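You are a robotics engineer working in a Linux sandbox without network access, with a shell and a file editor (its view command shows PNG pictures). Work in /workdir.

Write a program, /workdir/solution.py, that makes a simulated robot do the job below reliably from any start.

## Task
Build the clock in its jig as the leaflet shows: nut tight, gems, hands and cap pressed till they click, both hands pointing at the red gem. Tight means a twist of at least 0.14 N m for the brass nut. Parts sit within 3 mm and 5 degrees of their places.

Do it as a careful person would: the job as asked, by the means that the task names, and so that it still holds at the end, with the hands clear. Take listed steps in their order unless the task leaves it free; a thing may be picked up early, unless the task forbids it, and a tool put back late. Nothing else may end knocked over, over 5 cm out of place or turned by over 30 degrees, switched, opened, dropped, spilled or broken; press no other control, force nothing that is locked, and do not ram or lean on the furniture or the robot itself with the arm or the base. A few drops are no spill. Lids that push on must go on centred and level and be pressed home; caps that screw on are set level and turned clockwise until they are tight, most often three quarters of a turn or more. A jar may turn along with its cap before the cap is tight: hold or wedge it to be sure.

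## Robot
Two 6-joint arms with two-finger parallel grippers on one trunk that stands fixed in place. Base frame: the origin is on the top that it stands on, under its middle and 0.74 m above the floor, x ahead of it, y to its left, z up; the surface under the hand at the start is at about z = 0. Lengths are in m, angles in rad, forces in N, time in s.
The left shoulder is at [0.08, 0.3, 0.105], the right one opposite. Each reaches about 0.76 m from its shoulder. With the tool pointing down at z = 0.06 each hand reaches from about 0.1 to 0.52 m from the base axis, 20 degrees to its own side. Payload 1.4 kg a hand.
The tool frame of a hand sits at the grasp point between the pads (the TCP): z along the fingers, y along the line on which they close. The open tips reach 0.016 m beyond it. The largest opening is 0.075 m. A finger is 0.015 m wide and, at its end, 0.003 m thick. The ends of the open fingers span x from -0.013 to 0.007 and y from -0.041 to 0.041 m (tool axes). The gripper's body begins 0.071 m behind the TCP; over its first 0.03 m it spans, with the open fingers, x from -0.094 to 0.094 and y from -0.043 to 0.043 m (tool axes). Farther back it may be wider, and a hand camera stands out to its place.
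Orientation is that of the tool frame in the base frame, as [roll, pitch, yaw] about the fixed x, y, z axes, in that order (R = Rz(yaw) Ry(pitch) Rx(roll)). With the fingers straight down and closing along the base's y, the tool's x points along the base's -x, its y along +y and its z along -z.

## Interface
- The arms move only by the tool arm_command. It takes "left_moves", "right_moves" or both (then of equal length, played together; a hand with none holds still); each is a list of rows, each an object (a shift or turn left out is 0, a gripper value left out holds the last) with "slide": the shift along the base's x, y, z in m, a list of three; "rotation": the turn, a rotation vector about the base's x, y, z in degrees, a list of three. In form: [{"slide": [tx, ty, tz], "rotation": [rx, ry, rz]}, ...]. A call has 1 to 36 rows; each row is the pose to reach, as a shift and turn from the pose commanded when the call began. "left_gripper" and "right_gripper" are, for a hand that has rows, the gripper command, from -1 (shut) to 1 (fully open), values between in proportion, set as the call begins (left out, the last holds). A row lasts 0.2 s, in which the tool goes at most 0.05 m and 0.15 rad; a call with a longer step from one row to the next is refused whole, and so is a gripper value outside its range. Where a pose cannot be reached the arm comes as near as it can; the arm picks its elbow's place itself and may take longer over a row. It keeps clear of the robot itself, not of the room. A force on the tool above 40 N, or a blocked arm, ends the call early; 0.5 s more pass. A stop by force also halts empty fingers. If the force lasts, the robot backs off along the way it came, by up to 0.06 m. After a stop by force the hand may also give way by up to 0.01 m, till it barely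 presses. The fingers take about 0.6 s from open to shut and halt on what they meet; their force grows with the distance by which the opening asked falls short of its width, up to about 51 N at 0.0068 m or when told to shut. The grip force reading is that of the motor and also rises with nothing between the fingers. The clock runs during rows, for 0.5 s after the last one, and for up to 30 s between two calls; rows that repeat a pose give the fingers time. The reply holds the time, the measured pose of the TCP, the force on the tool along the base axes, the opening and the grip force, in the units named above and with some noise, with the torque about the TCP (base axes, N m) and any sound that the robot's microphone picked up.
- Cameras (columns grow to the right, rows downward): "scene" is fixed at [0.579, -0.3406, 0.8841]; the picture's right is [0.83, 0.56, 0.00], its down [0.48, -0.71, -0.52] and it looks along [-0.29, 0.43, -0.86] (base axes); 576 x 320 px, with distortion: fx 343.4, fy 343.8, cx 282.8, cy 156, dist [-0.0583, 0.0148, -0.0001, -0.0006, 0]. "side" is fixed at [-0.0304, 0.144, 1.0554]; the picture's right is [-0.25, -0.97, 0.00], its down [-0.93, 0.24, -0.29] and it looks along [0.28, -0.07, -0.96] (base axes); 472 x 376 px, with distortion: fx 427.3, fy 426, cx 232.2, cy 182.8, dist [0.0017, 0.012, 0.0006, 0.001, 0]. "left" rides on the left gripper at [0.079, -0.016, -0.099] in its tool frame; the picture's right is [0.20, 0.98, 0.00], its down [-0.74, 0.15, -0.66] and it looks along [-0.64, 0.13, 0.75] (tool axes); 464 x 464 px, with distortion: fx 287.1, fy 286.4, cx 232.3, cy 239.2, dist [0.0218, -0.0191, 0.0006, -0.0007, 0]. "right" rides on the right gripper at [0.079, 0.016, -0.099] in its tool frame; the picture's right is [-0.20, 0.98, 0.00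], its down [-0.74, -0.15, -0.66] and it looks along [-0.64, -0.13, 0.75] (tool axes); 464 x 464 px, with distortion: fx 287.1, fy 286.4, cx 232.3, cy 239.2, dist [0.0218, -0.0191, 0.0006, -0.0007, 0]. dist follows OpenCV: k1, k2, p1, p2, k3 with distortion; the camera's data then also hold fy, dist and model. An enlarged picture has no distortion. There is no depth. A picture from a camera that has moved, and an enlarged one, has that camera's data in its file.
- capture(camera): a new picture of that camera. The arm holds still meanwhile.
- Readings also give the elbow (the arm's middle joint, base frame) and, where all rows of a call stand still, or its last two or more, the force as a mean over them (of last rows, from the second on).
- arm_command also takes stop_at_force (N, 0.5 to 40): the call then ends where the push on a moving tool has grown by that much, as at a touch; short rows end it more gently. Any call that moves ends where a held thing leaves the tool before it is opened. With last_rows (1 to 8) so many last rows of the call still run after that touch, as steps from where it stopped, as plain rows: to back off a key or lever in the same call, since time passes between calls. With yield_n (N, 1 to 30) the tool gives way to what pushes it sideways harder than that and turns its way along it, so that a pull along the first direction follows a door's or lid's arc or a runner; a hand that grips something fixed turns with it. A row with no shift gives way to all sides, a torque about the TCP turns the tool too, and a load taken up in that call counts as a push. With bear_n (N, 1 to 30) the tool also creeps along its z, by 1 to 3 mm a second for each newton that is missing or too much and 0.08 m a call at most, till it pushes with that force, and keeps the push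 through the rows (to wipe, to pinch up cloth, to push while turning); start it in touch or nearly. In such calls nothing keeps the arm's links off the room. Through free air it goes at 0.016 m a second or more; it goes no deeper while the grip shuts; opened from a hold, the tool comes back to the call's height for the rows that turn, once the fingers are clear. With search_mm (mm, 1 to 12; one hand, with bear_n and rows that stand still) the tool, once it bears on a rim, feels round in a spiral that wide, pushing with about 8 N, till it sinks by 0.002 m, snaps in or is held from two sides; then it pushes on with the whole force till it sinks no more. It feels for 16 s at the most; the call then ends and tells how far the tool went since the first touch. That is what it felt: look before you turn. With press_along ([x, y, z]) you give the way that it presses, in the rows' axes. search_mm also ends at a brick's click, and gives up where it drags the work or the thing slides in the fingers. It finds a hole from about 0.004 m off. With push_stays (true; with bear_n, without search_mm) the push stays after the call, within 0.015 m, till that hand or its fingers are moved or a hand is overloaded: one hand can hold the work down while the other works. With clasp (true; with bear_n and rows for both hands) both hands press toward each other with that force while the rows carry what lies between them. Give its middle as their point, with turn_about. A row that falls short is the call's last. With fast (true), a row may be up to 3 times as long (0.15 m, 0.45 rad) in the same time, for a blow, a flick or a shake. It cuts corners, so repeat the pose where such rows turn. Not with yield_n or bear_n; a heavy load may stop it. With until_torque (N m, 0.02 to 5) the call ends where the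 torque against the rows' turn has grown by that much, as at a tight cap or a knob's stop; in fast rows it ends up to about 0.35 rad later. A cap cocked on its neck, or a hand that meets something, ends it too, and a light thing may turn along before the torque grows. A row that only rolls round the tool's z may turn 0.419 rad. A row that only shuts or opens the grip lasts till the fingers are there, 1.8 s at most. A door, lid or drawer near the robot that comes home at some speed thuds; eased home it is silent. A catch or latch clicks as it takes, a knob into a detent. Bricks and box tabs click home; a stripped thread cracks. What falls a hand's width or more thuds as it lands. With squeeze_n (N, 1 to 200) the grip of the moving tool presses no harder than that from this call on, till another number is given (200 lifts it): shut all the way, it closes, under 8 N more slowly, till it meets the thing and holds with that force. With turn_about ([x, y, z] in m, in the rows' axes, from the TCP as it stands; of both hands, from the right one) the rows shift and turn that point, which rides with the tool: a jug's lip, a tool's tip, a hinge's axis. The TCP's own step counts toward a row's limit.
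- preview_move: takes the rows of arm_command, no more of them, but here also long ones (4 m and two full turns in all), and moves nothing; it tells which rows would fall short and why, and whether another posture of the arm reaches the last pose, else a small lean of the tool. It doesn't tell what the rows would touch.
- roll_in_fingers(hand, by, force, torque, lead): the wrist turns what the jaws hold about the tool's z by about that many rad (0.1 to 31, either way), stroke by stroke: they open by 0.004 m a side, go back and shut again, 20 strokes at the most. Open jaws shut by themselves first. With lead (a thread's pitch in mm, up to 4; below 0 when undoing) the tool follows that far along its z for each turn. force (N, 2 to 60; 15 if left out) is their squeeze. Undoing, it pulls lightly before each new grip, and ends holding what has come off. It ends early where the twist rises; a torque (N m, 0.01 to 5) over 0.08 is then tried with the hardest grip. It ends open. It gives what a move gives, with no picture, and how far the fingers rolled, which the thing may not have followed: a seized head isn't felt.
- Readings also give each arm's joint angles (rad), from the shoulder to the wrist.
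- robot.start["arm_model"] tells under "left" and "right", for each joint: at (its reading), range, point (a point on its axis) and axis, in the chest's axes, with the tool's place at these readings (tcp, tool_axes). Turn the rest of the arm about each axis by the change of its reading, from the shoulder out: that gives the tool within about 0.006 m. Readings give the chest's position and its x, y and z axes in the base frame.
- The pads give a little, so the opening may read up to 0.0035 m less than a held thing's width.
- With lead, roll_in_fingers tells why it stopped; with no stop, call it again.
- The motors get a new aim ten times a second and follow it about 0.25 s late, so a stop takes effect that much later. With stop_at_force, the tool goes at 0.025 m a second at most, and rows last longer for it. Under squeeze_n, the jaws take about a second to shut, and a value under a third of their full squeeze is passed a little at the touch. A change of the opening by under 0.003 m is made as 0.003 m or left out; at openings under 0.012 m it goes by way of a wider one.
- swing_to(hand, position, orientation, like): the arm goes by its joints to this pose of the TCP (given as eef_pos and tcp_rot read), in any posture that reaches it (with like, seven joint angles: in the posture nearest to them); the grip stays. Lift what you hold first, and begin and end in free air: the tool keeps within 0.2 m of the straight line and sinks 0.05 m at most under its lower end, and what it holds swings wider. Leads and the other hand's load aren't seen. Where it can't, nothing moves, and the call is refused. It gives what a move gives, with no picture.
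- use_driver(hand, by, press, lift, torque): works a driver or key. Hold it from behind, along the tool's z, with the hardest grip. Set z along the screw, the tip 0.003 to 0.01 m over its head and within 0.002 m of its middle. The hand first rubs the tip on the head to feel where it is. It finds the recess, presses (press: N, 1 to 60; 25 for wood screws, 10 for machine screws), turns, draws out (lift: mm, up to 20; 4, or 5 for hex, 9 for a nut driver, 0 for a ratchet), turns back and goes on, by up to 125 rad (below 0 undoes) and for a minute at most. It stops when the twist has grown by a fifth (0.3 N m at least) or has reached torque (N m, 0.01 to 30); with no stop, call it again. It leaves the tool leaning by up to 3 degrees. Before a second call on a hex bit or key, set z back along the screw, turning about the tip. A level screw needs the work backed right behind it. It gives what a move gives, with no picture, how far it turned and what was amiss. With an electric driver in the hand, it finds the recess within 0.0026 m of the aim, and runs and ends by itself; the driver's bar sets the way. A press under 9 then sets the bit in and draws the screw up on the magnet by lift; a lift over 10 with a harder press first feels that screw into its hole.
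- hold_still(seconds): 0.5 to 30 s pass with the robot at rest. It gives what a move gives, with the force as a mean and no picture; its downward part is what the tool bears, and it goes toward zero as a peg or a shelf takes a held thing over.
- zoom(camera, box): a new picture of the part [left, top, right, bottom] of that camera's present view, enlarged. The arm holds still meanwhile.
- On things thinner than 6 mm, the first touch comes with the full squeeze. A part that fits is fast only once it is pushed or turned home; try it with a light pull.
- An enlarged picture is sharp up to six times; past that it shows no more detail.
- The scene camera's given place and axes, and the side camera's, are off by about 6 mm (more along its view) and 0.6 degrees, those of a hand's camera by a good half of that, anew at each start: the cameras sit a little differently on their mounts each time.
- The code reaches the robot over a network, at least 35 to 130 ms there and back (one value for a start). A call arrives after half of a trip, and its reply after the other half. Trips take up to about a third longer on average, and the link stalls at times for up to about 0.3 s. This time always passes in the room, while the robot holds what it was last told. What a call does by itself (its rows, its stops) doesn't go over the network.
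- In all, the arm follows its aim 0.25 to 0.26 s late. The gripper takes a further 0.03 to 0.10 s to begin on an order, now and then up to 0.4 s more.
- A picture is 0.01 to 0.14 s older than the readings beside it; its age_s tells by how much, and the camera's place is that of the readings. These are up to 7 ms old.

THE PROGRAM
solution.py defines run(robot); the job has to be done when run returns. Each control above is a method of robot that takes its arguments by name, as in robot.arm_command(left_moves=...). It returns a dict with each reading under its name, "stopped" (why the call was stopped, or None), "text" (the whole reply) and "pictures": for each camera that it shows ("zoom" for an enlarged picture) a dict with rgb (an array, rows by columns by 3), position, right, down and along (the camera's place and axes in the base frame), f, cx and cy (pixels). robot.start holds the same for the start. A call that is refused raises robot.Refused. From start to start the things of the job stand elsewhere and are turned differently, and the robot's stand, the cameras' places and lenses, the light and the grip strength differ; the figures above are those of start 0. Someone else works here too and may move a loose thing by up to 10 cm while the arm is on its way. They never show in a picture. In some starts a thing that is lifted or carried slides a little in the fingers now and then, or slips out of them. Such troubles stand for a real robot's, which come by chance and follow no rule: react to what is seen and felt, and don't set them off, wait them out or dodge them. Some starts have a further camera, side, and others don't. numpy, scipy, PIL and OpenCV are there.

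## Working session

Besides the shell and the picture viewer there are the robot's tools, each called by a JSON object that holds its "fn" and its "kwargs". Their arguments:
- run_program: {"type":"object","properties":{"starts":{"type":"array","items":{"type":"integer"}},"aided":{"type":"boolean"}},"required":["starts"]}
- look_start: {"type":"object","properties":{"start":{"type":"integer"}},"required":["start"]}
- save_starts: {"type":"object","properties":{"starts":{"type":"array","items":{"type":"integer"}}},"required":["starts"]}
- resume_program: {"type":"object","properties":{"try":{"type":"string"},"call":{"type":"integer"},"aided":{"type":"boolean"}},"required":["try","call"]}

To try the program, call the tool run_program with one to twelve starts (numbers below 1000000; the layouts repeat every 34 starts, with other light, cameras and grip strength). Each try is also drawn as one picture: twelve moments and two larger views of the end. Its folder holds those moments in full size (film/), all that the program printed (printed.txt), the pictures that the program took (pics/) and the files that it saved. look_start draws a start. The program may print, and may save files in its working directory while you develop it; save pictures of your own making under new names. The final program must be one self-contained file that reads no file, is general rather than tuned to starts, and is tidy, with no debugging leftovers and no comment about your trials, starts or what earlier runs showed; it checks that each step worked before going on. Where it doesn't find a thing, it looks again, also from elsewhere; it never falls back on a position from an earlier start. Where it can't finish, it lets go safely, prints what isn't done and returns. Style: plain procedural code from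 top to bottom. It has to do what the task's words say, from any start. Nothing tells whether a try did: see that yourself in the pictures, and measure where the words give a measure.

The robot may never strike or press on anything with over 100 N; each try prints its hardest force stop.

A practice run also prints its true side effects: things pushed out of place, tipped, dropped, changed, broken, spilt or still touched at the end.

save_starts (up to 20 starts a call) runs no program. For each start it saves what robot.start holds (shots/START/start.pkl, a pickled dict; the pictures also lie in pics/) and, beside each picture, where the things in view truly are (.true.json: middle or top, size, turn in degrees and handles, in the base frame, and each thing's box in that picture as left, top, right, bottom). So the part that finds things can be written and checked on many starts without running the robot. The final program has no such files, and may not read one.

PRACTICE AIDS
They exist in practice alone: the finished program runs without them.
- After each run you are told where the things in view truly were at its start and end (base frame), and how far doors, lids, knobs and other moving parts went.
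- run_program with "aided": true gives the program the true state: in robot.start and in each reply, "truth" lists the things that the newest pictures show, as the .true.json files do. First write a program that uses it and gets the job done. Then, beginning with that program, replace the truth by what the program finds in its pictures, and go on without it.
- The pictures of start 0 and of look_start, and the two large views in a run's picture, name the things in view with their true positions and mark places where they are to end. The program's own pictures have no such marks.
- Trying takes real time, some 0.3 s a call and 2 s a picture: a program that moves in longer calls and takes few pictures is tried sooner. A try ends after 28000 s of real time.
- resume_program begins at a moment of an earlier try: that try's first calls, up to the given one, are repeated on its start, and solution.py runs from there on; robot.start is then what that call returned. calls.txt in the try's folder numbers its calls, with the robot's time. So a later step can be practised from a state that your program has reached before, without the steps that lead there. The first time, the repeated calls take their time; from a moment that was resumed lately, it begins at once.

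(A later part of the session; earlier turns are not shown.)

```bash
cd /workdir; cat src/10_geometry* src/15_shapes* src/16_parts* src/20_arm*
```

```text
"""Builds the sunflower clock of the leaflet with two arms and the cameras on their hands."""
from types import SimpleNamespace as Record

import cv2
import numpy as np
from scipy.optimize import least_squares
from scipy.spatial import ConvexHull
from scipy.spatial.transform import Rotation

MM = 0.001
DEG = np.pi / 180
UP = np.array([0.0, 0.0, 1.0])
HANDS = ("left", "right")


class Trouble(Exception):
    """A step did not work."""


# ---------------------------------------------------------------- poses (4 x 4 matrices)

def unit(v):
    return v / np.maximum(np.linalg.norm(v, axis=-1, keepdims=True), 1e-12)


def wrap(angle):
    return (angle + np.pi) % (2 * np.pi) - np.pi


def pose(rotation=None, position=(0, 0, 0)):
    T = np.eye(4)
    if rotation is not None:
        T[:3, :3] = rotation
    T[:3, 3] = position
    return T


def turn(vector):
    return cv2.Rodrigues(np.asarray(vector, float))[0]


def turn_of(rotation):
    return Rotation.from_matrix(rotation).as_rotvec()


def turn_onto(a, b):
    """The smallest rotation that takes direction a to direction b."""
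    axis = np.cross(a, b)
    return turn(unit(axis) * np.arctan2(np.linalg.norm(axis), np.dot(a, b)))


def level(position, yaw=0.0):
    return pose(turn(UP * yaw), position)


def yaw_of(T):
    return np.arctan2(T[1, 0], T[0, 0])


def tilt_of(T):
    return np.arccos(np.clip(T[2, 2], -1, 1))


def inverse(T):
    return pose(T[:3, :3].T, -T[:3, :3].T @ T[:3, 3])


def placed(T, points):
    return np.asarray(points, float) @ T[:3, :3].T + T[:3, 3]


def shifted(T, shift):
    return pose(T[:3, :3], T[:3, 3] + shift)


def nudged(T, x):
    """T turned about its own origin by x[:3] and shifted by x[3:], in the outer axes."""
    return pose(turn(x[:3]) @ T[:3, :3], T[:3, 3] + x[3:6])


def difference(A, B):
    """The turn and shift that take B to A."""
    return np.r_[turn_of(A[:3, :3] @ B[:3, :3].T), A[:3, 3] - B[:3, 3]]


def circle(radius, z=0.0, count=24):
    a = np.arange(count) * 2 * np.pi / count
    return np.c_[radius * np.cos(a), radius * np.sin(a), np.full(count, z)]




# ---------------------------------------------------------------- shapes: lists of convex solids and flat marks, in mm

def solid(colour, points):
    points = np.asarray(points, float) * MM
    planes = ConvexHull(points).equations
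    return Record(colour=colour, points=points, planes=planes[np.unique(planes.round(5), axis=0, return_index=True)[1]])


def mark(colour, outline, z):
    """A flat patch that faces up. Its outline runs anticlockwise."""
    return Record(colour=colour, points=np.c_[np.asarray(outline)[:, :2], np.full(len(outline), z)] * MM, planes=None)


def lathe(colour, *rings, at=(0, 0)):
    return solid(colour, np.concatenate([circle(radius, z, 32) + [*at, 0] for radius, z in rings]))


def spot(colour, radius, z, at=(0, 0)):
    return mark(colour, circle(radius) + [*at, 0], z)


def oblong(x0, x1, y0, y1, corner=0.0):
    middles = ((x1 - corner, y1 - corner), (x0 + corner, y1 - corner), (x0 + corner, y0 + corner), (x1 - corner, y0 + corner))
    return np.array([(x + corner * np.cos(a), y + corner * np.sin(a)) for i, (x, y) in enumerate(middles)
                     for a in (i + np.linspace(0, 1, 5 if corner else 1)) * np.pi / 2])


def prism(colour, outline, bottom, top):
    return solid(colour, [(x, y, z) for z in (bottom, top) for x, y in outline])


def mosaic(colour, inside, z, cell=2.8):
    """The patch of the dial's tiles whose middles pass the test inside(radius, angle)."""
    x, y = np.meshgrid(*2 * [(np.arange(68) - 33.5) * cell])
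    tiles = np.kron(inside(np.hypot(x, y), np.arctan2(y, x)), np.ones((6, 6))).astype(np.uint8)
    outline = max(cv2.findContours(tiles, cv2.RETR_EXTERNAL, cv2.CHAIN_APPROX_SIMPLE)[0], key=len)[::-1, 0]
    return mark(colour, (np.round((outline + 0.5) / 6) - 34) * cell, z)


def gripper_shape(gap):
    """The two finger tips, the two finger roots and the body, in the tool frame."""
    def section(z, x0, x1, y0, y1):
        return [(x, gap / 2 / MM + y, z) for x in (x0, x1) for y in (y0, y1)]
    knee = section(-11.3, -28, 7, 0.65, 7.7)
    parts = (section(16, -6, 6.5, 0, 3) + knee, knee + section(-58, 7.5, 7.6, 3.9, 27) + section(-35, -53.6, -53, 3.4, 13) + section(-58, -53.6, -53, 3.4, 13))
    return [solid("black", np.array(part) * [1, side, 1]) for part in parts for side in (1, -1)] + [prism(None, oblong(-94, 8, -72, 72), -100, -56)]


def gem_shape(colour):
    return [lathe("brass", (1.3, -4), (2.5, -2), (2.4, 0)), lathe("brass", (7.4, 0), (8, 0.6), (8, 8)),
            lathe(colour, (7.5, 8), (6.5, 10.7), (4, 13.2))]


def hand_shape(colour, bore, *half_blade):
    return [lathe(colour, (7, 0), (7, 8)), prism(colour, [*half_blade, *[(x, -y) for x, y in half_blade]], 1.3, 3.2), spot(None, bore, 8)]


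BASE_TOP, TRAY_TOP, BOARD_TOP, PEDESTAL_TOP = np.array([40, 12, 8, 30]) * MM
GEM_RING, PEG_RADIUS, DIAL_RADIUS = np.array([76, 50, 95]) * MM
TRAY_HOLES = [(x, y, 12) for x in (-40, 0, 40) for y in (-60, -20, 20, 60)]
HALF_POCKET = [(24.5, 27.5), (8, 27.5), (8, 47.7), (-20, 47.7), (-20, 27.5), (-36.6, 27.5)]

SHAPES = {
    "base": [prism("pine", oblong(-94, 94, -94, 94), 4, 14), prism("oak", oblong(-75, 75, -75, 75, 12), 14, 39.3),
             mark(None, oblong(-75, 75, -75, 75, 12), 40), mark(None, HALF_POCKET + [(x, -y) for x, y in HALF_POCKET[::-1]], 39.5),
             lathe("brass", (2.2, 40), (2.2, 43), (1.2, 44.5), at=(50, 0)),
             *[prism(None, oblong(76, 91.6, -38, 38) @ turn(UP * k * np.pi / 2)[:2, :2], 14, 25) for k in range(4)]],
    "tray": [prism("pine", oblong(-60, 60, -80, 80, 4), 0, 12), *[spot(None, 2.8, z, (x, y)) for x, y, z in TRAY_HOLES]],
    "board": [prism("pine", oblong(-56, 56, -111, 111), 0, 8)],
    "movement": [prism(None, oblong(-36, 24, -27, 27, 2.6), 0, 16), mark("label", oblong(-32.2, -20, -23.1, 23.1), 16.1),
                 lathe("brass", (4, 16), (4, 33), (3, 34)), lathe("steel", (2.5, 34), (2.5, 41.3), (1.8, 42)), lathe("steel", (1.25, 42), (1.25, 54.5))],
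    "dial": [lathe(None, (95, 0), (95, 3.8)), mosaic("white", lambda r, a: r < 87.3, 4), mosaic("navy", lambda r, a: r < 64.4, 4),
             mosaic("yellow", lambda r, a: r < 47 + 10.5 * np.abs(np.sin(6 * a)) ** 1.5, 4),
             mosaic("orange", lambda r, a: r < 29.75 + 11.25 * np.abs(np.cos(6 * a)) ** 0.7, 4), mosaic("brown", lambda r, a: r < 19.4, 4)],
    "rubber washer": [lathe("rubber", (12, 0), (12, 4)), spot(None, 4.6, 4)],
    "steel washer": [lathe(None, (11, 0), (11, 1.8)), spot("steel", 11, 2), spot(None, 4.85, 2)],
    "nut": [lathe("brass", (10.3, 0), (10.9, 0.6), (10.9, 7.4), (10.3, 8)), spot(None, 4.85, 8)],
    "hour hand": hand_shape("black", 3.4, (6, 2.6), (27.7, 5.7), (42.5, 0.1)),
    "minute hand": hand_shape("pale", 1.3, (6, 2.6), (41, 4), (62.5, 0.1)),
    "cap": [lathe("brass", (6.5, 0), (6.5, 8)), lathe("purple", (5.85, 8), (4.95, 10.2), (3.15, 12))],
    **{colour + " gem": gem_shape(colour) for colour in ("red", "blue", "green", "pink")},
    "gem": gem_shape("jewel"),
    "pedestal": [lathe(None, (46, 0), (46, 30))],
}


# ---------------------------------------------------------------- the arms

ARM_BASE = {"left": np.array([0.06, 0.3, 0.0]), "right": np.array([0.06, -0.3, 0.0])}
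SHOULDER_OUT, SHOULDER_UP = 0.02, 0.105
LINKS, FOREARM_RISE = np.array([0.2640, 0.2522, 0.0740]), 1.8110
WRIST_IN_TOOL = np.array([-0.044, 0.0, -0.1663])
FINGERS_DOWN = np.diag([-1.0, 1.0, -1.0])
JOINT_LOW = np.array([-2.5, -1.536, 0.035, -1.536, -1.536, -2.059])
JOINT_HIGH = np.array([2.5, 2.059, 3.054, 1.536, 1.536, 2.059])
FULL_GAP = 0.075

robot = None
reading = {}
read_pose = {}
arm_error = {hand: np.zeros(12) for hand in HANDS}  # of the six joints, then the turn and shift of the arm's foot
trim = {hand: 0.0 for hand in HANDS}  # how much higher the tool is than that says, where it stands now
opening = {hand: FULL_GAP for hand in HANDS}
sounds = []


def partner(hand):
    return HANDS[1 - HANDS.index(hand)]


def forward(q):
    """The tool's pose from the arm's foot. q: bearing, shoulder, elbow, wrist pitch, swing, roll."""
    rises = np.array([np.pi / 2 - q[1], FOREARM_RISE - q[1] - q[2], np.pi / 2 - q[1] - q[2] - q[3]])
    out, up = SHOULDER_OUT + LINKS @ np.cos(rises), SHOULDER_UP + LINKS @ np.sin(rises)
    R = turn(UP * q[0]) @ turn([0, q[1] + q[2] + q[3] - np.pi, 0]) @ turn([q[4], 0, 0]) @ turn(UP * q[5]) @ FINGERS_DOWN
    return pose(R, [out * np.cos(q[0]), out * np.sin(q[0]), up] - R @ WRIST_IN_TOOL)


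def backward(T):
    """The joint angles for a pose from the arm's foot, and the room left before the elbow is nearly straight."""
    upper, fore, link = LINKS
    wrist = placed(T, WRIST_IN_TOOL)
    bearing = np.arctan2(wrist[1], wrist[0])
    R = turn(-UP * bearing) @ T[:3, :3] @ FINGERS_DOWN
    pitch, swing, roll = np.arctan2(R[0, 2], R[2, 2]), -np.arcsin(np.clip(R[1, 2], -1, 1)), np.arctan2(R[1, 0], R[1, 1])
    out = np.hypot(wrist[0], wrist[1]) - SHOULDER_OUT + link * np.sin(pitch)
    up = wrist[2] - SHOULDER_UP + link * np.cos(pitch)
    span = np.hypot(out, up)
    at_shoulder = np.arccos(np.clip((upper ** 2 + span ** 2 - fore ** 2) / (2 * upper * span), -1, 1))
    at_wrist = np.arccos(np.clip((fore ** 2 + span ** 2 - upper ** 2) / (2 * fore * span), -1, 1))
    shoulder = np.pi / 2 - np.arctan2(up, out) - at_shoulder
    elbow = FOREARM_RISE - np.pi / 2 + at_shoulder + at_wrist
    stretch = at_shoulder + at_wrist - 0.3 - 10 * max(span - upper - fore, 0)
    return np.array([bearing, shoulder, elbow, pitch + np.pi - shoulder - elbow, swing, roll]), stretch


def foot_of(hand, error):
    return nudged(pose(None, ARM_BASE[hand]), error[6:])


def pose_at(hand, q):
    """Where the tool truly is when the motors stand at q."""
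    return shifted(foot_of(hand, arm_error[hand]) @ forward(q + arm_error[hand][:6]), trim[hand] * UP)


def joints_for(hand, T):
    """The motor angles that put the tool at T, and the room left to their limits (below 0: out of reach)."""
    q, stretch = backward(inverse(foot_of(hand, arm_error[hand])) @ shifted(T, -trim[hand] * UP))
    q -= arm_error[hand][:6]
    return q, min(np.min(q - JOINT_LOW), np.min(JOINT_HIGH - q), stretch)


def motor_angles(hand, read):
    return backward(shifted(read, -ARM_BASE[hand]))[0]


def as_read(hand, T):
    return shifted(forward(joints_for(hand, T)[0]), ARM_BASE[hand])


def take_readings(reply):
    reading.update({key: value for key, value in reply.items() if key.startswith(HANDS)})
    for hand in HANDS:
        if hand + "_eef_pos" in reply:
            read_pose[hand] = pose(Rotation.from_euler("xyz", reply[hand + "_tcp_rot"]).as_matrix(), reply[hand + "_eef_pos"])


def tool(hand):
    return pose_at(hand, motor_angles(hand, read_pose[hand]))


def hand_turn(heading, lean=0.0, side=0.0):
    """Fingers down with the camera looking along heading, then leaned ahead and aside."""
    return turn(UP * heading) @ turn([side, 0, 0]) @ turn([0, -lean, 0]) @ FINGERS_DOWN


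def call(control, **arguments):
    try:
        reply = getattr(robot, control)(**arguments)
    except robot.Refused as refusal:
        raise Trouble(f"{control} was refused: {refusal}")
    take_readings(reply)
    sounds.append(str(reply.get("heard")))
    return reply


def as_rows(steps):
    return [{"rotation": (np.asarray(s[:3]) / DEG).tolist(), "slide": np.asarray(s[3:], float).tolist()} for s in steps]


def command(hand, steps, gap=None, **options):
    """One arm_command. Each step is a turn and a shift from the present pose."""
    if gap is not None:
        opening[hand] = gap
        options[hand + "_gripper"] = float(np.clip(2 * gap / FULL_GAP - 1, -1, 1))
    reply = call("arm_command", **{hand + "_moves": as_rows(steps)}, **options)
    if reply["stopped"] and not options.keys() & {"bear_n", "until_torque", "stop_at_force"}:
        raise Trouble(reply["stopped"])
    return reply


def between(A, B, stride, twist):
    """Poses on the straight way from A to B, A left out."""
    d = difference(B, A)
    count = int(np.ceil(max(np.linalg.norm(d[3:]) / stride, np.linalg.norm(d[:3]) / twist, 1)))
    return [nudged(A, d * (i + 1) / count) for i in range(count)]


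def follow(hand, poses, stride=0.04, rest=2, **options):
    """Takes the tool through these true poses."""
    way = [read_pose[hand]]
    for T in poses:
        way += between(way[-1], as_read(hand, T), stride, 0.38 if options.get("fast") else 0.13)
    way += way[-1:] * rest
    for first in range(0, len(way) - 1, 36):
        reply = command(hand, [difference(T, way[first]) for T in way[first + 1:first + 37]], **options)
        if reply["stopped"]:
            break
    return reply
```

```bash
cd /workdir; cat src/30_vision* src/35_table*
```

```text
# ---------------------------------------------------------------- pictures

# Hue and its spread in degrees; saturation where it starts, is full, and ends; brightness from and to (the table's is 1).
COLOURS = {
    "red": (358, 18, 0.30, 0.60, 2, 0.15, 9), "pink": (345, 25, 0.12, 0.32, 0.8, 0.25, 9),
    "blue": (228, 32, 0.12, 0.42, 2, 0.12, 9), "green": (120, 52, 0.15, 0.42, 2, 0.1, 9),
    "purple": (295, 40, 0.12, 0.38, 2, 0.12, 9), "jewel": (230, 146, 0.12, 0.40, 2, 0.12, 9), "label": (108, 16, 0.30, 0.55, 2, 0.35, 9),
    "rubber": (5, 11, 0.45, 0.70, 2, 0.3, 9), "brass": (40, 14, 0.22, 0.82, 2, 0.15, 9),
    "steel": (0, 999, -1, 0, 0.27, 0.3, 9), "black": (0, 999, -1, 0, 0.4, 0, 0.55), "white": (0, 999, -1, 0, 0.22, 0.85, 9),
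    "pine": (35, 10, 0.18, 0.32, 0.55, 0.4, 9), "oak": (29, 8, 0.40, 0.56, 0.78, 0.25, 9),
    "navy": (228, 25, 0.15, 0.40, 2, 0.1, 1.3), "yellow": (56, 14, 0.22, 0.50, 2, 0.4, 9),
    "orange": (29, 13, 0.30, 0.58, 2, 0.6, 9), "brown": (20, 13, 0.30, 0.55, 2, 0.1, 1.0),
}

mount_given = {}
mount_error = {hand: np.zeros(6) for hand in HANDS}
table_colour = {}


def camera_pose(picture):
    axes = np.array([picture["right"], picture["down"], picture["along"]], float).T
    return pose(Rotation.from_matrix(axes).as_matrix(), picture["position"])


def mount(hand):
    return nudged(np.eye(4), mount_error[hand]) @ mount_given[hand]


def view_of(camera, picture):
    view = Record(camera=camera, raw=picture["rgb"].astype(np.float32), given=camera_pose(picture),
                  K=np.array([[picture["f"], 0, picture["cx"]], [0, picture.get("fy", picture["f"]), picture["cy"]], [0, 0, 1]]),
                  dist=np.array(picture.get("dist", np.zeros(5)), float), gap=reading.get(camera + "_finger_gap"))
    return refreshed(view)


def refreshed(view):
    """Applies what is known by now of the arm, the camera's mount and its colour cast."""
    view.rgb = view.raw / table_colour.get(view.camera, np.float32(130))
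    view.T, view.gripper = view.given, []
    if view.camera in HANDS:
        view.q = motor_angles(view.camera, view.given @ inverse(mount_given[view.camera]))
        view.tool = pose_at(view.camera, view.q)
        view.T = view.tool @ mount(view.camera)
        view.gripper = gripper_shape(view.gap)
    view.eye = view.T[:3, 3]
    return view


def project(view, points):
    local = (np.asarray(points, float) - view.eye) @ view.T[:3, :3]
    flat = local[..., :2] / np.maximum(local[..., 2:], 1e-3)
    x, y = flat[..., 0], flat[..., 1]
    k1, k2, p1, p2 = view.dist[:4]
    r2 = np.minimum(x * x + y * y, 2.0)
    grow = 1 + k1 * r2 + k2 * r2 * r2
    bent = np.stack([x * grow + 2 * p1 * x * y + p2 * (r2 + 2 * x * x), y * grow + 2 * p2 * x * y + p1 * (r2 + 2 * y * y)], -1)
    return bent * view.K.diagonal()[:2] + view.K[:2, 2]


def on_plane(view, pixels, z):
    flat = cv2.undistortPoints(np.asarray(pixels, float).reshape(-1, 1, 2), view.K, view.dist).reshape(-1, 2)
    rays = np.c_[flat, np.ones(len(flat))] @ view.T[:3, :3].T
    return view.eye + rays * ((z - view.eye[2]) / np.minimum(rays[:, 2:], -1e-3))


def pixel_size(view, point):
    return max((point - view.eye) @ view.T[:3, 2], 0.02) / view.K[0, 0]


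def sample(view, pixels):
    pixels = pixels.astype(np.float32)
    return cv2.remap(view.rgb, pixels[..., 0], pixels[..., 1], cv2.INTER_LINEAR, borderMode=cv2.BORDER_REPLICATE)


def standing_out(tone, window):
    """From 0 to 1: how far each pixel rises over its surroundings in the window."""
    tone = tone.astype(np.float32)
    return np.clip((tone - cv2.morphologyEx(tone, cv2.MORPH_OPEN, np.ones(window, np.uint8)) - 0.08) / 0.25, 0, 1)


def likeness(rgb, colour, window=(1, 99)):
    """From 0 to 1: how well each pixel has this colour. Pale and black also have to stand out within the window."""
    if colour == "pale":
        return standing_out(np.log(rgb.min(-1) + 0.05), window)
    hue, spread, faint, full, vivid, dark, bright = COLOURS[colour]
    h, s, v = np.moveaxis(cv2.cvtColor(np.ascontiguousarray(rgb, np.float32), cv2.COLOR_RGB2HSV), -1, 0)
    v = np.log(np.maximum(v, 0.01))
    margins = [(spread - np.abs((h - hue + 180) % 360 - 180)) / 6, (s - faint) / (full - faint) - 0.5, (vivid - s) / 0.12,
               (v - float(np.log(dark + 0.002))) / 0.5, (float(np.log(bright)) - v) / 0.5]
    return np.clip(np.min(margins, axis=0) + 0.5, 0, 1) * (standing_out(-v, window) if colour == "black" else 1)


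def contrast(rgb, colour):
    """From 0 to 1: how much paler, or else darker, each pixel is than those right round it. Soft shadows don't count."""
    tone = np.log(rgb.min(-1) + 0.05) if colour == "pale" else -np.log(rgb.max(-1) + 0.05)
    return np.clip(0.5 + (tone - cv2.GaussianBlur(tone, (0, 0), 4)) / 0.15, 0, 1)


def blocked(eye, points, solids, margin=0.0, reach=1.0):
    """Which of the lines of sight from the eye to the points meet one of the solids."""
    hit = np.zeros(len(points), bool)
    for piece in solids:
        if piece.planes is not None:
            rate = (points - eye) @ piece.planes[:, :3].T + 1e-15
            crossing = (margin - piece.planes[:, 3] - piece.planes[:, :3] @ eye) / rate
            hit |= np.where(rate < 0, crossing, 0).max(1) < np.minimum(np.where(rate > 0, crossing, 9).min(1), reach)
    return hit


def in_sight(view, points, margin=0.7 * MM):
    pixels = project(view, points)
    seen = np.all((pixels > 2) & (pixels < np.array(view.rgb.shape[1::-1]) - 3), axis=1)
    if view.gripper:
        back = inverse(view.tool)
        seen[seen] = ~blocked(placed(back, view.eye), placed(back, points[seen]), view.gripper, margin)
    return seen


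# ---------------------------------------------------------------- fitting a shape to a picture

def outline_of(view, shape, T, count=300):
    """Points on the edges of the shape that face the camera, with their outward normals in the picture and colours."""
    eye = placed(inverse(T), view.eye)
    loops = []
    for piece in shape:
        corners = piece.points
        if piece.planes is not None:
            corners = corners[cv2.convexHull(project(view, placed(T, corners)).astype(np.float32), clockwise=True, returnPoints=False)[:, 0]]
        elif eye[2] < corners[0, 2]:
            continue
        corners = np.r_[corners, corners[:1]]
        loops.append((piece, corners, np.r_[0, np.cumsum(np.linalg.norm(np.diff(corners, axis=0), axis=1))]))
    spacing = max(sum(way[-1] for _, _, way in loops) / count, 1.5 * pixel_size(view, T[:3, 3]))
    points, normals, colours = [], [], []
    for piece, corners, way in loops:
        at = np.arange(min(spacing, way[-1]) / 2, way[-1], spacing)
        here, ahead = (np.stack([np.interp(s, way, c) for c in corners.T], 1) for s in (at, at + 0.01 * MM))
        others = [other for other in shape if other is not piece]
        free = ~blocked(eye, here, others, -0.1 * MM)
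        if piece.colour:
            free &= ~blocked(eye, here, [other for other in others if other.colour == piece.colour and piece.planes is not None], 0.1 * MM, 9)
        along = unit(project(view, placed(T, ahead[free])) - project(view, placed(T, here[free])))
        points.append(placed(T, here[free]))
        normals.append(along[:, ::-1] * [-1, 1])
        colours += [piece.colour or ""] * free.sum()
    return np.concatenate(points), np.concatenate(normals), np.array(colours)


def grid(reach, step):
    """Shifts within reach along each axis."""
    axes = [np.arange(-np.floor(r / step + 0.01), np.floor(r / step + 0.01) + 1) * step for r in reach]
    return np.stack(np.meshgrid(*axes), -1).reshape(-1, 3)


def open_pixels(view):
    """1 where the picture shows something other than the gripper."""
    mask = np.ones(view.rgb.shape[:2], np.uint8)
    for piece in view.gripper:
        cv2.fillConvexPoly(mask, cv2.convexHull(project(view, placed(view.tool, piece.points)).round().astype(np.int32)), 0)
    return cv2.erode(mask, np.ones((5, 5), np.uint8))


def match(view, shape, starts, shifts, step, count=120, rate=likeness):
    """Tries each start with each shift. For each start: how well the colours fill the outline, and the best pose."""
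    width = max(0.7 * step / pixel_size(view, starts[0][:3, 3]), 1.0)
    visible = open_pixels(view).astype(np.float32)
    maps = {colour: cv2.GaussianBlur(rate(view.rgb, colour), (0, 0), 0.5 * width) for colour in {piece.colour for piece in shape} - {None}}
    found = []
    for T in starts:
        points, normals, colours = outline_of(view, shape, T, count)
        total, seen = 0.0, 0.0
        for colour in set(colours) - {""}:
            pixels = project(view, points[colours == colour] + shifts[:, None]).astype(np.float32)
            across = (normals[colours == colour] * width).astype(np.float32)
            inner, outer, shown = (cv2.remap(image, at, None, cv2.INTER_LINEAR) for image, at in
                                   ((maps[colour], pixels - across), (maps[colour], pixels + across), (visible, pixels)))
            total, seen = total + np.sum((inner - outer) * shown, axis=1), seen + shown.sum(1)
        score = total / np.maximum(seen, 0.6 * np.sum(colours != ""))
        found.append((score.max(), shifted(T, shifts[score.argmax()])))
    return sorted(found, key=lambda entry: -entry[0])


def seek_edges(view, pixels, normals, colours, reach):
    """How far along each normal the picture's edge lies, within reach, and from 0 to 1 how clear it is."""
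    step = max(reach / 8, 0.5)
    half, side = max(int(round(0.9 / step)), 1), 6
    offsets = np.arange(-int(reach / step) - 1 - side, int(reach / step) + 2 + side) * step
    lines = pixels[:, None] + normals[:, None] * offsets[:, None]
    rgb = np.mean([sample(view, lines + k * step * normals[:, None, ::-1] * [-1, 1]) for k in (-1, 0, 1)], axis=0)
    tone = np.log(rgb + 0.12)
    tone -= 0.6 * tone.mean(-1, keepdims=True)
    score = np.linalg.norm(np.roll(tone, half, 1) - np.roll(tone, -half, 1), axis=-1)[:, side:-side]
    weight = np.full(score.shape, 0.7)
    for colour in set(colours) - {""}:
        like = likeness(rgb[colours == colour], colour)
        fall = np.mean([np.roll(like, k, 1) - np.roll(like, -k, 1) for k in range(half, side + 1)], axis=0)[:, side:-side]
        weight[colours == colour] = np.clip(0.15 + 1.7 * fall, 0.02, 1)
    offsets, rows = offsets[side:-side], np.arange(len(score))
    peaks = (score[:, 1:-1] >= score[:, :-2]) & (score[:, 1:-1] >= score[:, 2:])
    strength = (score / (score + 0.08) * weight)[:, 1:-1] * peaks
    best = np.argmax(strength * np.exp(-0.7 * (offsets[1:-1] / reach) ** 2), axis=1)
    before, peak, after = (score[rows, best + i] for i in range(3))
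    fraction = np.clip(0.5 * (after - before) / (2 * peak - before - after + 1e-9), -0.5, 0.5)
    return offsets[best + 1] + fraction * step, np.clip(1.6 * strength[rows, best], 0, 1)


def fit(views, shape, start, slack, reach, axes=np.eye(3), count=300, expected=None, size_doubt=0.0):
    """Moves the shape from start till its edges lie on those in the views.

    slack: how far (rad and m, about and along the axes) it may lie from the expected pose, or else from start.
    reach: how far edges are sought at first. The result's quality runs from 0 to 1.
    """
    prior = np.eye(8)  # the last two unknowns are how much blur swells all outlines, and how much larger the thing looks than it is
    prior[:6, :6] = np.kron(np.eye(2), axes.T) / np.asarray(slack)[:, None]
    T = start
    for scale in (1, 1, 0.6, 0.4, 0.25, 0.15, 0.1, 0.1):
        rows, misses, weights, spans = [], [], [], []
        for view in views:
            points, normals, colours = outline_of(view, shape, T, count)
            seen = in_sight(view, points)
            if seen.sum() < 8:
                continue
            points, normals, colours = points[seen], normals[seen], colours[seen]
            pixels = project(view, points)
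            size = pixel_size(view, T[:3, 3])
            span = max(scale * reach / size, 1.5, 0.6 * MM / size)
            miss, clear = seek_edges(view, pixels, normals, colours, span)
            slope = np.stack([np.sum((project(view, points + 1e-5 * e) - pixels) * normals, 1) for e in np.eye(3)], 1) / 1e-5
            noise = max(0.7, 0.12 * MM / size)
            arms = points - T[:3, 3]
            swell = np.full(len(slope), max(0.2, 0.1 * MM / size))
            rows.append(np.c_[np.cross(arms, slope), slope, swell, size_doubt * np.sum(arms * slope, axis=1)] / noise)
            misses.append(miss / noise)
            weights.append(clear)
            spans.append(np.full(len(miss), span / noise))
        if not rows:
            return Record(T=start, quality=0.0, knowledge=np.zeros((6, 6)))
        rows, misses, weights, spans = (np.concatenate(part) for part in (rows, misses, weights, spans))
        move, pull = np.zeros(8), prior.T @ prior @ np.r_[difference(start if expected is None else expected, T), 0, 0]
        for _ in range(4):
            trust = weights / (1 + ((misses - rows @ move) / (0.35 * spans)) ** 2)
            knowledge = rows.T @ (rows * trust[:, None])
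            move = np.linalg.solve(knowledge + prior.T @ prior, rows.T @ (trust * misses) + pull)
        T = nudged(T, move)
    return Record(T=T, quality=float(np.mean(trust)), knowledge=knowledge[:6, :6])


# ---------------------------------------------------------------- calibration

fixes = []


def find_fingers(views):
    """Sets the camera's place on its hand by where the finger tips show."""
    shifts = []
    for view in views:
        tips, T, bare = view.gripper[:2], view.tool, Record(**{**vars(view), "gripper": []})
        start = match(bare, tips, [T], grid([0.010, 0.010, 0.020], 2 * MM) @ view.T[:3, :3].T, 2 * MM)[0][1]
        found = fit([bare], tips, start, [1e-4] * 3 + [0.01] * 3, 2.5 * MM)
        if found.quality > 0.45:
            shifts.append((inverse(found.T) @ T)[:3, 3])
    if not shifts:
        raise Trouble(f"the {views[0].camera} camera does not show the fingers")
    mount_error[views[0].camera][3:] += np.median(shifts, axis=0)


def add_fix(view, thing, found):
    """Keeps where a view showed a thing that lies level at a known height."""
    spread = [0.2 * DEG] * 3 + [1 * MM + 0.003 * np.linalg.norm(found.T[:3, 3] - view.eye)] * 3
    covariance = 6 * np.linalg.inv(found.knowledge + np.eye(6)) + np.diag(spread) ** 2
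    fixes.append(Record(hand=view.camera, q=view.q, thing=thing,
                        seen=inverse(view.T) @ found.T, weight=np.linalg.inv(np.linalg.cholesky(covariance))))


def calibrate():
    """Finds the errors of the arms and the tilts of their cameras with which all fixes agree, and where the things then lie."""
    seen = list({id(fix.thing): fix.thing for fix in fixes}.values())
    index = {id(thing): 30 + 3 * i for i, thing in enumerate(seen)}
    likely = np.tile(np.r_[[2.5 * DEG] * 6, [0.8 * DEG] * 2, 0.1 * DEG, [4 * MM] * 3, [0.3 * DEG] * 3], 2)

    def place(x, thing):
        i = index[id(thing)]
        return level([x[i], x[i + 1], thing.T[2, 3]], x[i + 2])

    def misses(x):
        errors = {hand: x[15 * i:15 * i + 15] for i, hand in enumerate(HANDS)}
        feet = {hand: foot_of(hand, errors[hand][:12]) for hand in HANDS}
        mounts = {hand: pose(turn(errors[hand][12:]), mount_error[hand][3:]) @ mount_given[hand] for hand in HANDS}
        shown = np.array([feet[fix.hand] @ forward(fix.q + errors[fix.hand][:6]) @ mounts[fix.hand] @ fix.seen for fix in fixes])
        meant = np.array([place(x, fix.thing) for fix in fixes])
        apart = np.c_[turn_of(shown[:, :3, :3] @ meant[:, :3, :3].transpose(0, 2, 1)), (shown - meant)[:, :3, 3]]
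        return np.concatenate([x[:30] / likely] + [fix.weight @ d for fix, d in zip(fixes, apart)])

    if not fixes:
        return
    x = np.concatenate([np.r_[arm_error[hand], mount_error[hand][:3]] for hand in HANDS] + [[*thing.T[:2, 3], yaw_of(thing.T)] for thing in seen])
    for loss in ("soft_l1", "cauchy"):
        x = least_squares(misses, x, loss=loss, f_scale=2.0, x_scale=0.01, max_nfev=15, ftol=1e-4).x
    for i, hand in enumerate(HANDS):
        arm_error[hand], mount_error[hand][:3] = x[15 * i:15 * i + 12], x[15 * i + 12:15 * i + 15]
    for thing in seen:
        thing.T = place(x, thing)
    return misses(x)[30:].reshape(-1, 6)


# ---------------------------------------------------------------- what lies on the table, as a map of heights

MAP_CORNER, MAP_CELLS = np.array([-0.2, -0.9]), (1100, 1800)
POSTS = [(-32, 81), (-32, 31), (-32, -19), (-32, -69), (28, 86), (28, -14)]
ROBOT_FEET = [lathe(None, (52, 0), (52, 30)), lathe(None, (35, 0), (35, 400)),
              *[piece for y in (300, -300) for piece in (prism(None, oblong(20, 100, y - 102, y + 102), 0, 5), lathe(None, (48, 0), (48, 400), at=(60, y)))]]
# What stands with a thing without being part of its shape. The leaflet leans behind the jig, the lantern kit stands to its right.
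AROUND = {
    "base": [prism(None, oblong(-14, 14, -116, 116), 0, 8),
             *[prism(None, oblong(185 + 0.3 * z, 400, -190, 290), 0, z + 20) for z in range(0, 300, 20)],
             prism(None, oblong(-80, 400, -900, -437), 0, 18), prism(None, oblong(-70, 400, -900, -451), 0, 135), prism(None, oblong(110, 400, -900, -451), 0, 175)],
    "board": [lathe(None, (6, 8), (6, 18), at=at) for at in POSTS],
}

things = []


def all_of(kind):
    return [thing for thing in things if thing.kind == kind]


def loose(*kinds):
    return [thing for thing in things if thing.kind in kinds and not thing.fixed]


def all_but(thing):
    return [rest for rest in things if rest is not thing]


def the(kind):
    if not all_of(kind):
        raise Trouble(f"the {kind} was not found")
    return all_of(kind)[0]


def note(kind, T):
    things.append(Record(kind=kind, T=T, fixed=False, laid=0))
    return things[-1]


def forget(thing):
    things[:] = all_but(thing)


def cells(points):
    return np.clip(np.round((np.asarray(points)[..., :2] - MAP_CORNER) / MM), 0, np.array(MAP_CELLS) - 1).astype(np.int32)


def height_map(among, widen=0.0):
    """The greatest height over each square mm, with every outline widened."""
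    bodies = [piece.points for piece in ROBOT_FEET] + [
        placed(thing.T, piece.points) for thing in among for piece in SHAPES[thing.kind] + AROUND.get(thing.kind, []) if piece.planes is not None]
    heights = np.zeros(MAP_CELLS, np.float32)
    for points in sorted(bodies, key=lambda points: points[:, 2].max()):
        outline = cv2.convexHull(cells(points)[:, ::-1].copy())
        cv2.fillConvexPoly(heights, outline, points[:, 2].max())
        if widen:
            cv2.polylines(heights, [outline], True, points[:, 2].max(), int(2 * widen / MM))
    return heights


def height_at(heights, points):
    at = cells(points)
    return heights[at[..., 0], at[..., 1]]
```

```bash
cd /workdir; cat src/37_moving* src/40_survey*
```

```text
# ---------------------------------------------------------------- moving clear of things

SHOULDER = np.eye(6)[1]
LIFTS = (0, 0.06, 0.12, 0.2, 0.3, 0.45)
lenses = {}


def corners_of(kind):
    return np.concatenate([piece.points for piece in SHAPES[kind]])


def gripper_points(gap):
    """Points on the finger ends and on the rest of the gripper, in the tool frame."""
    half = gap / 2 / MM
    ends = [(x, side * (half + y), z) for z, heel, thick in ((16, -6, 3), (9, -11.6, 4.2), (2, -17.3, 5.4), (-11.3, -28, 7.7))
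            for x in np.linspace(heel, 6.5, 4) for y in (0, thick) for side in (1, -1)]
    rest = [(x, side * (half + y), z) for x, y, z in ((-53, 13, -35), (-23, 15, -35), (7, 17, -35), (7, 27, -58), (-23, 20, -58), (-53, 13, -58), (-94, 4, -62))
            for side in (1, -1)]
    rest += [(-96, y, -55) for y in (-43, -25, 0, 25, 43)]
    rest += [(x, side * y, z) for x, y in ((-94, 25), (-70, 43), (-44, 43), (-18, 43), (8, 43), (45, 20)) for side in (1, 0, -1) for z in (-71, -86, -101)]
    rest += [(x, y, z) for x in (78, 95, 112) for y in (-33, 0, 33) for z in (-98, -115, -132)]
    rest += [(x, y, z) for x in (-82, -63, -44, -25, -6) for y in (-40, 0, 40) for z in (-120, -140, -160, -180, -200)]
    return np.array(ends) * MM, np.array(rest) * MM


def clearance(heights, points):
    return np.min(points[..., 2] - height_at(heights, points))


def room_around(among):
    return Record(fine=height_map(among, 1.5 * MM), wide=height_map(among, 10 * MM))


def fits(room, T, gap):
    ends, rest = gripper_points(gap)
    return clearance(room.fine, placed(T, ends)) > 0.3 * MM and clearance(room.wide, placed(T, rest)) > 4 * MM


def joint_way(hand, corners, step=0.09):
    way = []
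    for a, b in zip(corners, corners[1:]):
        count = int(np.ceil(np.abs(b - a).max() / step))
        way += [pose_at(hand, a + (b - a) * (i + 1) / count) for i in range(count)]
        way += way[-1:]
    return way


def travel(hand, T, held=None):
    """Goes to T by the joints, lifted at the shoulder as far as it takes to pass over everything."""
    trim[hand] = 0.0
    first, last = joints_for(hand, tool(hand))[0], joints_for(hand, T)[0]
    points = np.concatenate(gripper_points(opening[hand]) + ((placed(held.inside, corners_of(held.thing.kind)),) if held else ()))
    heights = height_map([thing for thing in things if not held or thing is not held.thing], 15 * MM)
    best = (-np.inf, None)
    for up, down in sorted(((a, b) for a in LIFTS for b in LIFTS), key=sum):
        corners = [first, first - up * SHOULDER, last - down * SHOULDER, last]
        clear = min(clearance(heights, placed(step, points)) for step in [pose_at(hand, corners[1])] + joint_way(hand, corners[1:3], 0.04))
        best = max(best, (clear, corners), key=lambda entry: entry[0])
        if clear > 15 * MM:
            break
    follow(hand, joint_way(hand, best[1]) or [T])
    if np.linalg.norm((tool(hand) - T)[:3, 3]) > 0.035:
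        raise Trouble(f"the {hand} hand does not get to its aim")


def from_foot(T):
    """The way to the fingers from the middle of the zone that the robot keeps free round its nearer foot."""
    return placed(T, [0, 0, -0.02]) - [0, np.sign(T[1, 3]) * 0.3, 0]


def is_allowed(hand, T):
    """Asks whether the robot would let the hand come to T, where that is near its body."""
    if T[0, 3] > 0.22:
        return True
    first, last = joints_for(hand, tool(hand))[0], joints_for(hand, shifted(T, -3 * MM * unit(from_foot(T))))[0]
    way = joint_way(hand, [first, first - 0.3 * SHOULDER, last - 0.3 * SHOULDER, last], 0.3)
    rows = as_rows([difference(as_read(hand, step), read_pose[hand]) for step in way])
    return "body" not in call("preview_move", **{hand + "_moves": rows})["text"]


def settle(hand, T, aside, height):
    """Takes up what the soft joints leave undone. Every move scatters a little, so it asks less with each try."""
    for moves in range(10):
        miss = difference(T, tool(hand))
        if np.linalg.norm(miss / [3 * DEG, 3 * DEG, 3 * DEG, aside, aside, height]) < 1.1 ** moves:
            return True
        if moves > 2 and np.linalg.norm(miss[3:]) > 12 * MM:
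            raise Trouble(f"the {hand} hand does not get to its aim")
        follow(hand, [T], 0.01)
        if np.linalg.norm(reading[hand + "_contact_force"]) > 20:
            raise Trouble(f"something is in the way of the {hand} hand")
    return False


def rise(hand, height):
    """Goes straight up, as far as the arm can."""
    while height > 0 and joints_for(hand, shifted(tool(hand), height * UP))[1] < -0.1:
        height -= 5 * MM
    follow(hand, [shifted(tool(hand), height * UP)], 0.012)


def park(hand):
    q = np.array([90 * DEG if hand == "left" else -90 * DEG, 0.15, 1.45, 1.35, 0, 0])
    if np.abs(joints_for(hand, tool(hand))[0] - q).max() > 0.2:
        travel(hand, pose_at(hand, q))


def bearing_of(hand, point):
    return np.arctan2(*(point - ARM_BASE[hand])[1::-1])


def viewpoint(hand, point, room, distance=0.22, aside=0.0):
    """A tool pose from which the hand's camera sees the point clear of the fingers, or None."""
    poses = []
    for lean in np.arange(-10, 61, 10) * DEG:
        for heading in np.arange(-100, 101, 20) * DEG:
            for away in np.array([1, 0.85, 1.2, 1.4]) * distance:
                R = hand_turn(bearing_of(hand, point) + heading, lean)
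                T = pose(R, point - R @ placed(mount(hand), away * unit(np.array([0, -0.4, 1]))))
                poses.append((abs(heading - aside) + 1.5 * abs(lean) + 2 * abs(away / distance - 1), T))
    for _, T in sorted(poses, key=lambda entry: entry[0]):
        if joints_for(hand, T)[1] > 0.06 and fits(room, shifted(T, -0.02 * UP), FULL_GAP):
            return T
    return None


def take(hand, box=None):
    picture = call("capture", camera=hand)["pictures"][hand] if box is None else call("zoom", camera=hand, box=box)["pictures"]["zoom"]
    read_pose[hand] = camera_pose(picture) @ inverse(mount_given[hand])
    return view_of(hand, picture)


def close_up(hand, point, radius):
    """An enlarged picture of what lies within radius of the point."""
    lens, size = lenses[hand], lenses[hand].size
    lens.T = tool(hand) @ mount(hand)
    lens.eye = lens.T[:3, 3]
    half = int(np.clip(radius / pixel_size(lens, point), size.min() / 12, size.min() / 2))
    middle = np.clip(project(lens, point), half, size - half).astype(int)
    return take(hand, [int(edge) for edge in (*(middle - half), *(middle + half))])


# ---------------------------------------------------------------- finding the large things

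# Colour by which it is first spotted, height of that colour, height of its foot, turns to try in degrees.
LARGE = {
    "dial": ("yellow", 0.034, PEDESTAL_TOP, range(0, 30, 6)),
    "base": ("oak", BASE_TOP, 0.0, range(-18, 19, 6)),
    "tray": ("pine", TRAY_TOP, 0.0, range(-90, 90, 9)),
    "board": ("pine", BOARD_TOP, 0.0, range(-45, 46, 6)),
}
ROUGH, LEVEL = [6 * DEG] * 3 + [0.03] * 3, [1 * DEG, 1 * DEG, 6 * DEG, 0.01, 0.01, 4 * MM]


def learn_colour_cast(views):
    """Takes the grey of the table as white."""
    pixels = np.concatenate([view.raw[:len(view.raw) // (3 if view.gripper else 1):3, ::3].reshape(-1, 3) for view in views])
    pixels = pixels[pixels.max(1) > np.percentile(pixels.max(1), 30)] + 1
    grey = np.median(pixels[np.ptp(pixels, axis=1) < 0.25 * pixels.max(1)], axis=0)
    for _ in range(2):
        grey = np.median(pixels[np.ptp(np.log(pixels / grey), axis=1) < 0.1], axis=0)
    table_colour[views[0].camera] = grey.astype(np.float32)


def patches(view, colour, z, least, most, sureness=0.6):
    """The middles of the patches of this colour that show between least and most square mm if they lie at height z."""
    mask = (likeness(view.rgb, colour, (25, 25)) > sureness) * open_pixels(view)
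    _, _, stats, middles = cv2.connectedComponentsWithStats(mask)
    keep = np.nonzero(stats[1:, 4] > 3)[0] + 1
    points = on_plane(view, middles[keep], z) if len(keep) else []
    return [p for p, count in zip(points, stats[keep, 4]) if least < count * (pixel_size(view, p) / MM) ** 2 < most
            and -0.03 < p[0] < 0.6 and np.linalg.norm(p - view.eye) < (0.65 if view.gripper else 1.5)]


def share_in_sight(view, shape, T):
    return np.mean(in_sight(view, outline_of(view, shape, T, 100)[0]))


def twelve_o_clock(view, T):
    """The dial's pose with x toward its white triangle, or None where that doesn't show."""
    turns = [T @ level((0, 0, 0), hour * np.pi / 6) for hour in range(12)]
    spots = np.array([placed(t, [[56 * MM, 0, 4 * MM]])[0] for t in turns])
    white = sample(view, project(view, spots)[None])[0].min(1) * in_sight(view, spots)
    best, second = np.argsort(-white)[:2]
    return turns[best] if white[best] > max(0.7, 1.7 * white[second]) else None


def fit_large(view, kind, starts, slack, reach):
    found = max((fit([view], SHAPES[kind], T, slack, reach) for T in starts), key=lambda f: f.quality)
    return found if found.quality > (0.4 if kind == "dial" else 0.5) and share_in_sight(view, SHAPES[kind], found.T) > 0.55 else None


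def refind(view, kind, T, slack, reach):
    """Looks for the thing within reach of T."""
    if (T[:3, 3] - view.eye) @ view.T[:3, 2] < 0.05 or share_in_sight(view, SHAPES[kind], T) < 0.45:
        return None
    if reach < 10 * MM:
        return fit_large(view, kind, [T], slack, reach)
    starts = [T @ level([0, 0, z * slack[5]], a * DEG) for z in (-0.7, 0, 0.7) for a in (-7, 0, 7)]
    ranked = match(view, SHAPES[kind], starts, grid([reach, reach, 0], reach / 6), reach / 6)
    return fit_large(view, kind, [T for _, T in ranked[:3]], slack, reach / 2.5)


def spot_large(view, kind, slack, taken):
    """Looks for the thing anywhere in the view where the map of heights is not taken."""
    colour, top, foot, turns = LARGE[kind]
    results = []
    for seed in patches(view, colour, top, 900, 50000):
        if height_at(taken, seed) == 0:
            starts = [level([*seed[:2], foot], a * DEG) for a in turns]
            score, best = match(view, SHAPES[kind], starts, grid([0.07, 0.07, 0], 0.01), 0.01, 80)[0]
            results.append(score > 0.15 and height_at(taken, best[:3, 3]) == 0 and refind(view, kind, best, slack, 0.03))
    found = max(filter(None, results), key=lambda f: f.quality, default=None)
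    if found and kind == "dial":
        T = twelve_o_clock(view, found.T)
        found = None if T is None else fit_large(view, kind, [T], slack, 2 * MM)
    return found


def flat_at(T, z):
    return level([*T[:2, 3], z], yaw_of(T))


def find_large(views, kind, slack):
    """Notes the thing where most of the views show it."""
    taken = height_map(things)
    sightings = [(view, found) for view in views if (found := spot_large(view, kind, slack, taken))]
    groups = [[(view, other) for view, other in sightings if np.linalg.norm((found.T - other.T)[:2, 3]) < 2 * slack[3]
               and abs(wrap(yaw_of(found.T) - yaw_of(other.T))) < 15 * DEG] for _, found in sightings]
    if groups:
        group = max(groups, key=lambda group: sum(found.quality ** 3 for _, found in group))
        thing = note(kind, flat_at(max(group, key=lambda entry: entry[1].quality)[1].T, LARGE[kind][2]))
        for view, found in group:
            add_fix(view, thing, found)
        calibrate()


def take_bearings(views, reaches):
    """Calibrates the arms on the large things in these views."""
    for reach in reaches:
        fixes.clear()
        for view in map(refreshed, views):
            for thing in things:
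                slack = [2 * DEG] * 3 + [0.01] * 3 if reach < 10 * MM else [4 * DEG] * 3 + [0.02] * 3
                found = thing.kind in LARGE and refind(view, thing.kind, thing.T, slack, reach)
                if found:
                    add_fix(view, thing, found)
        calibrate()
    for view in views:
        refreshed(view)
```

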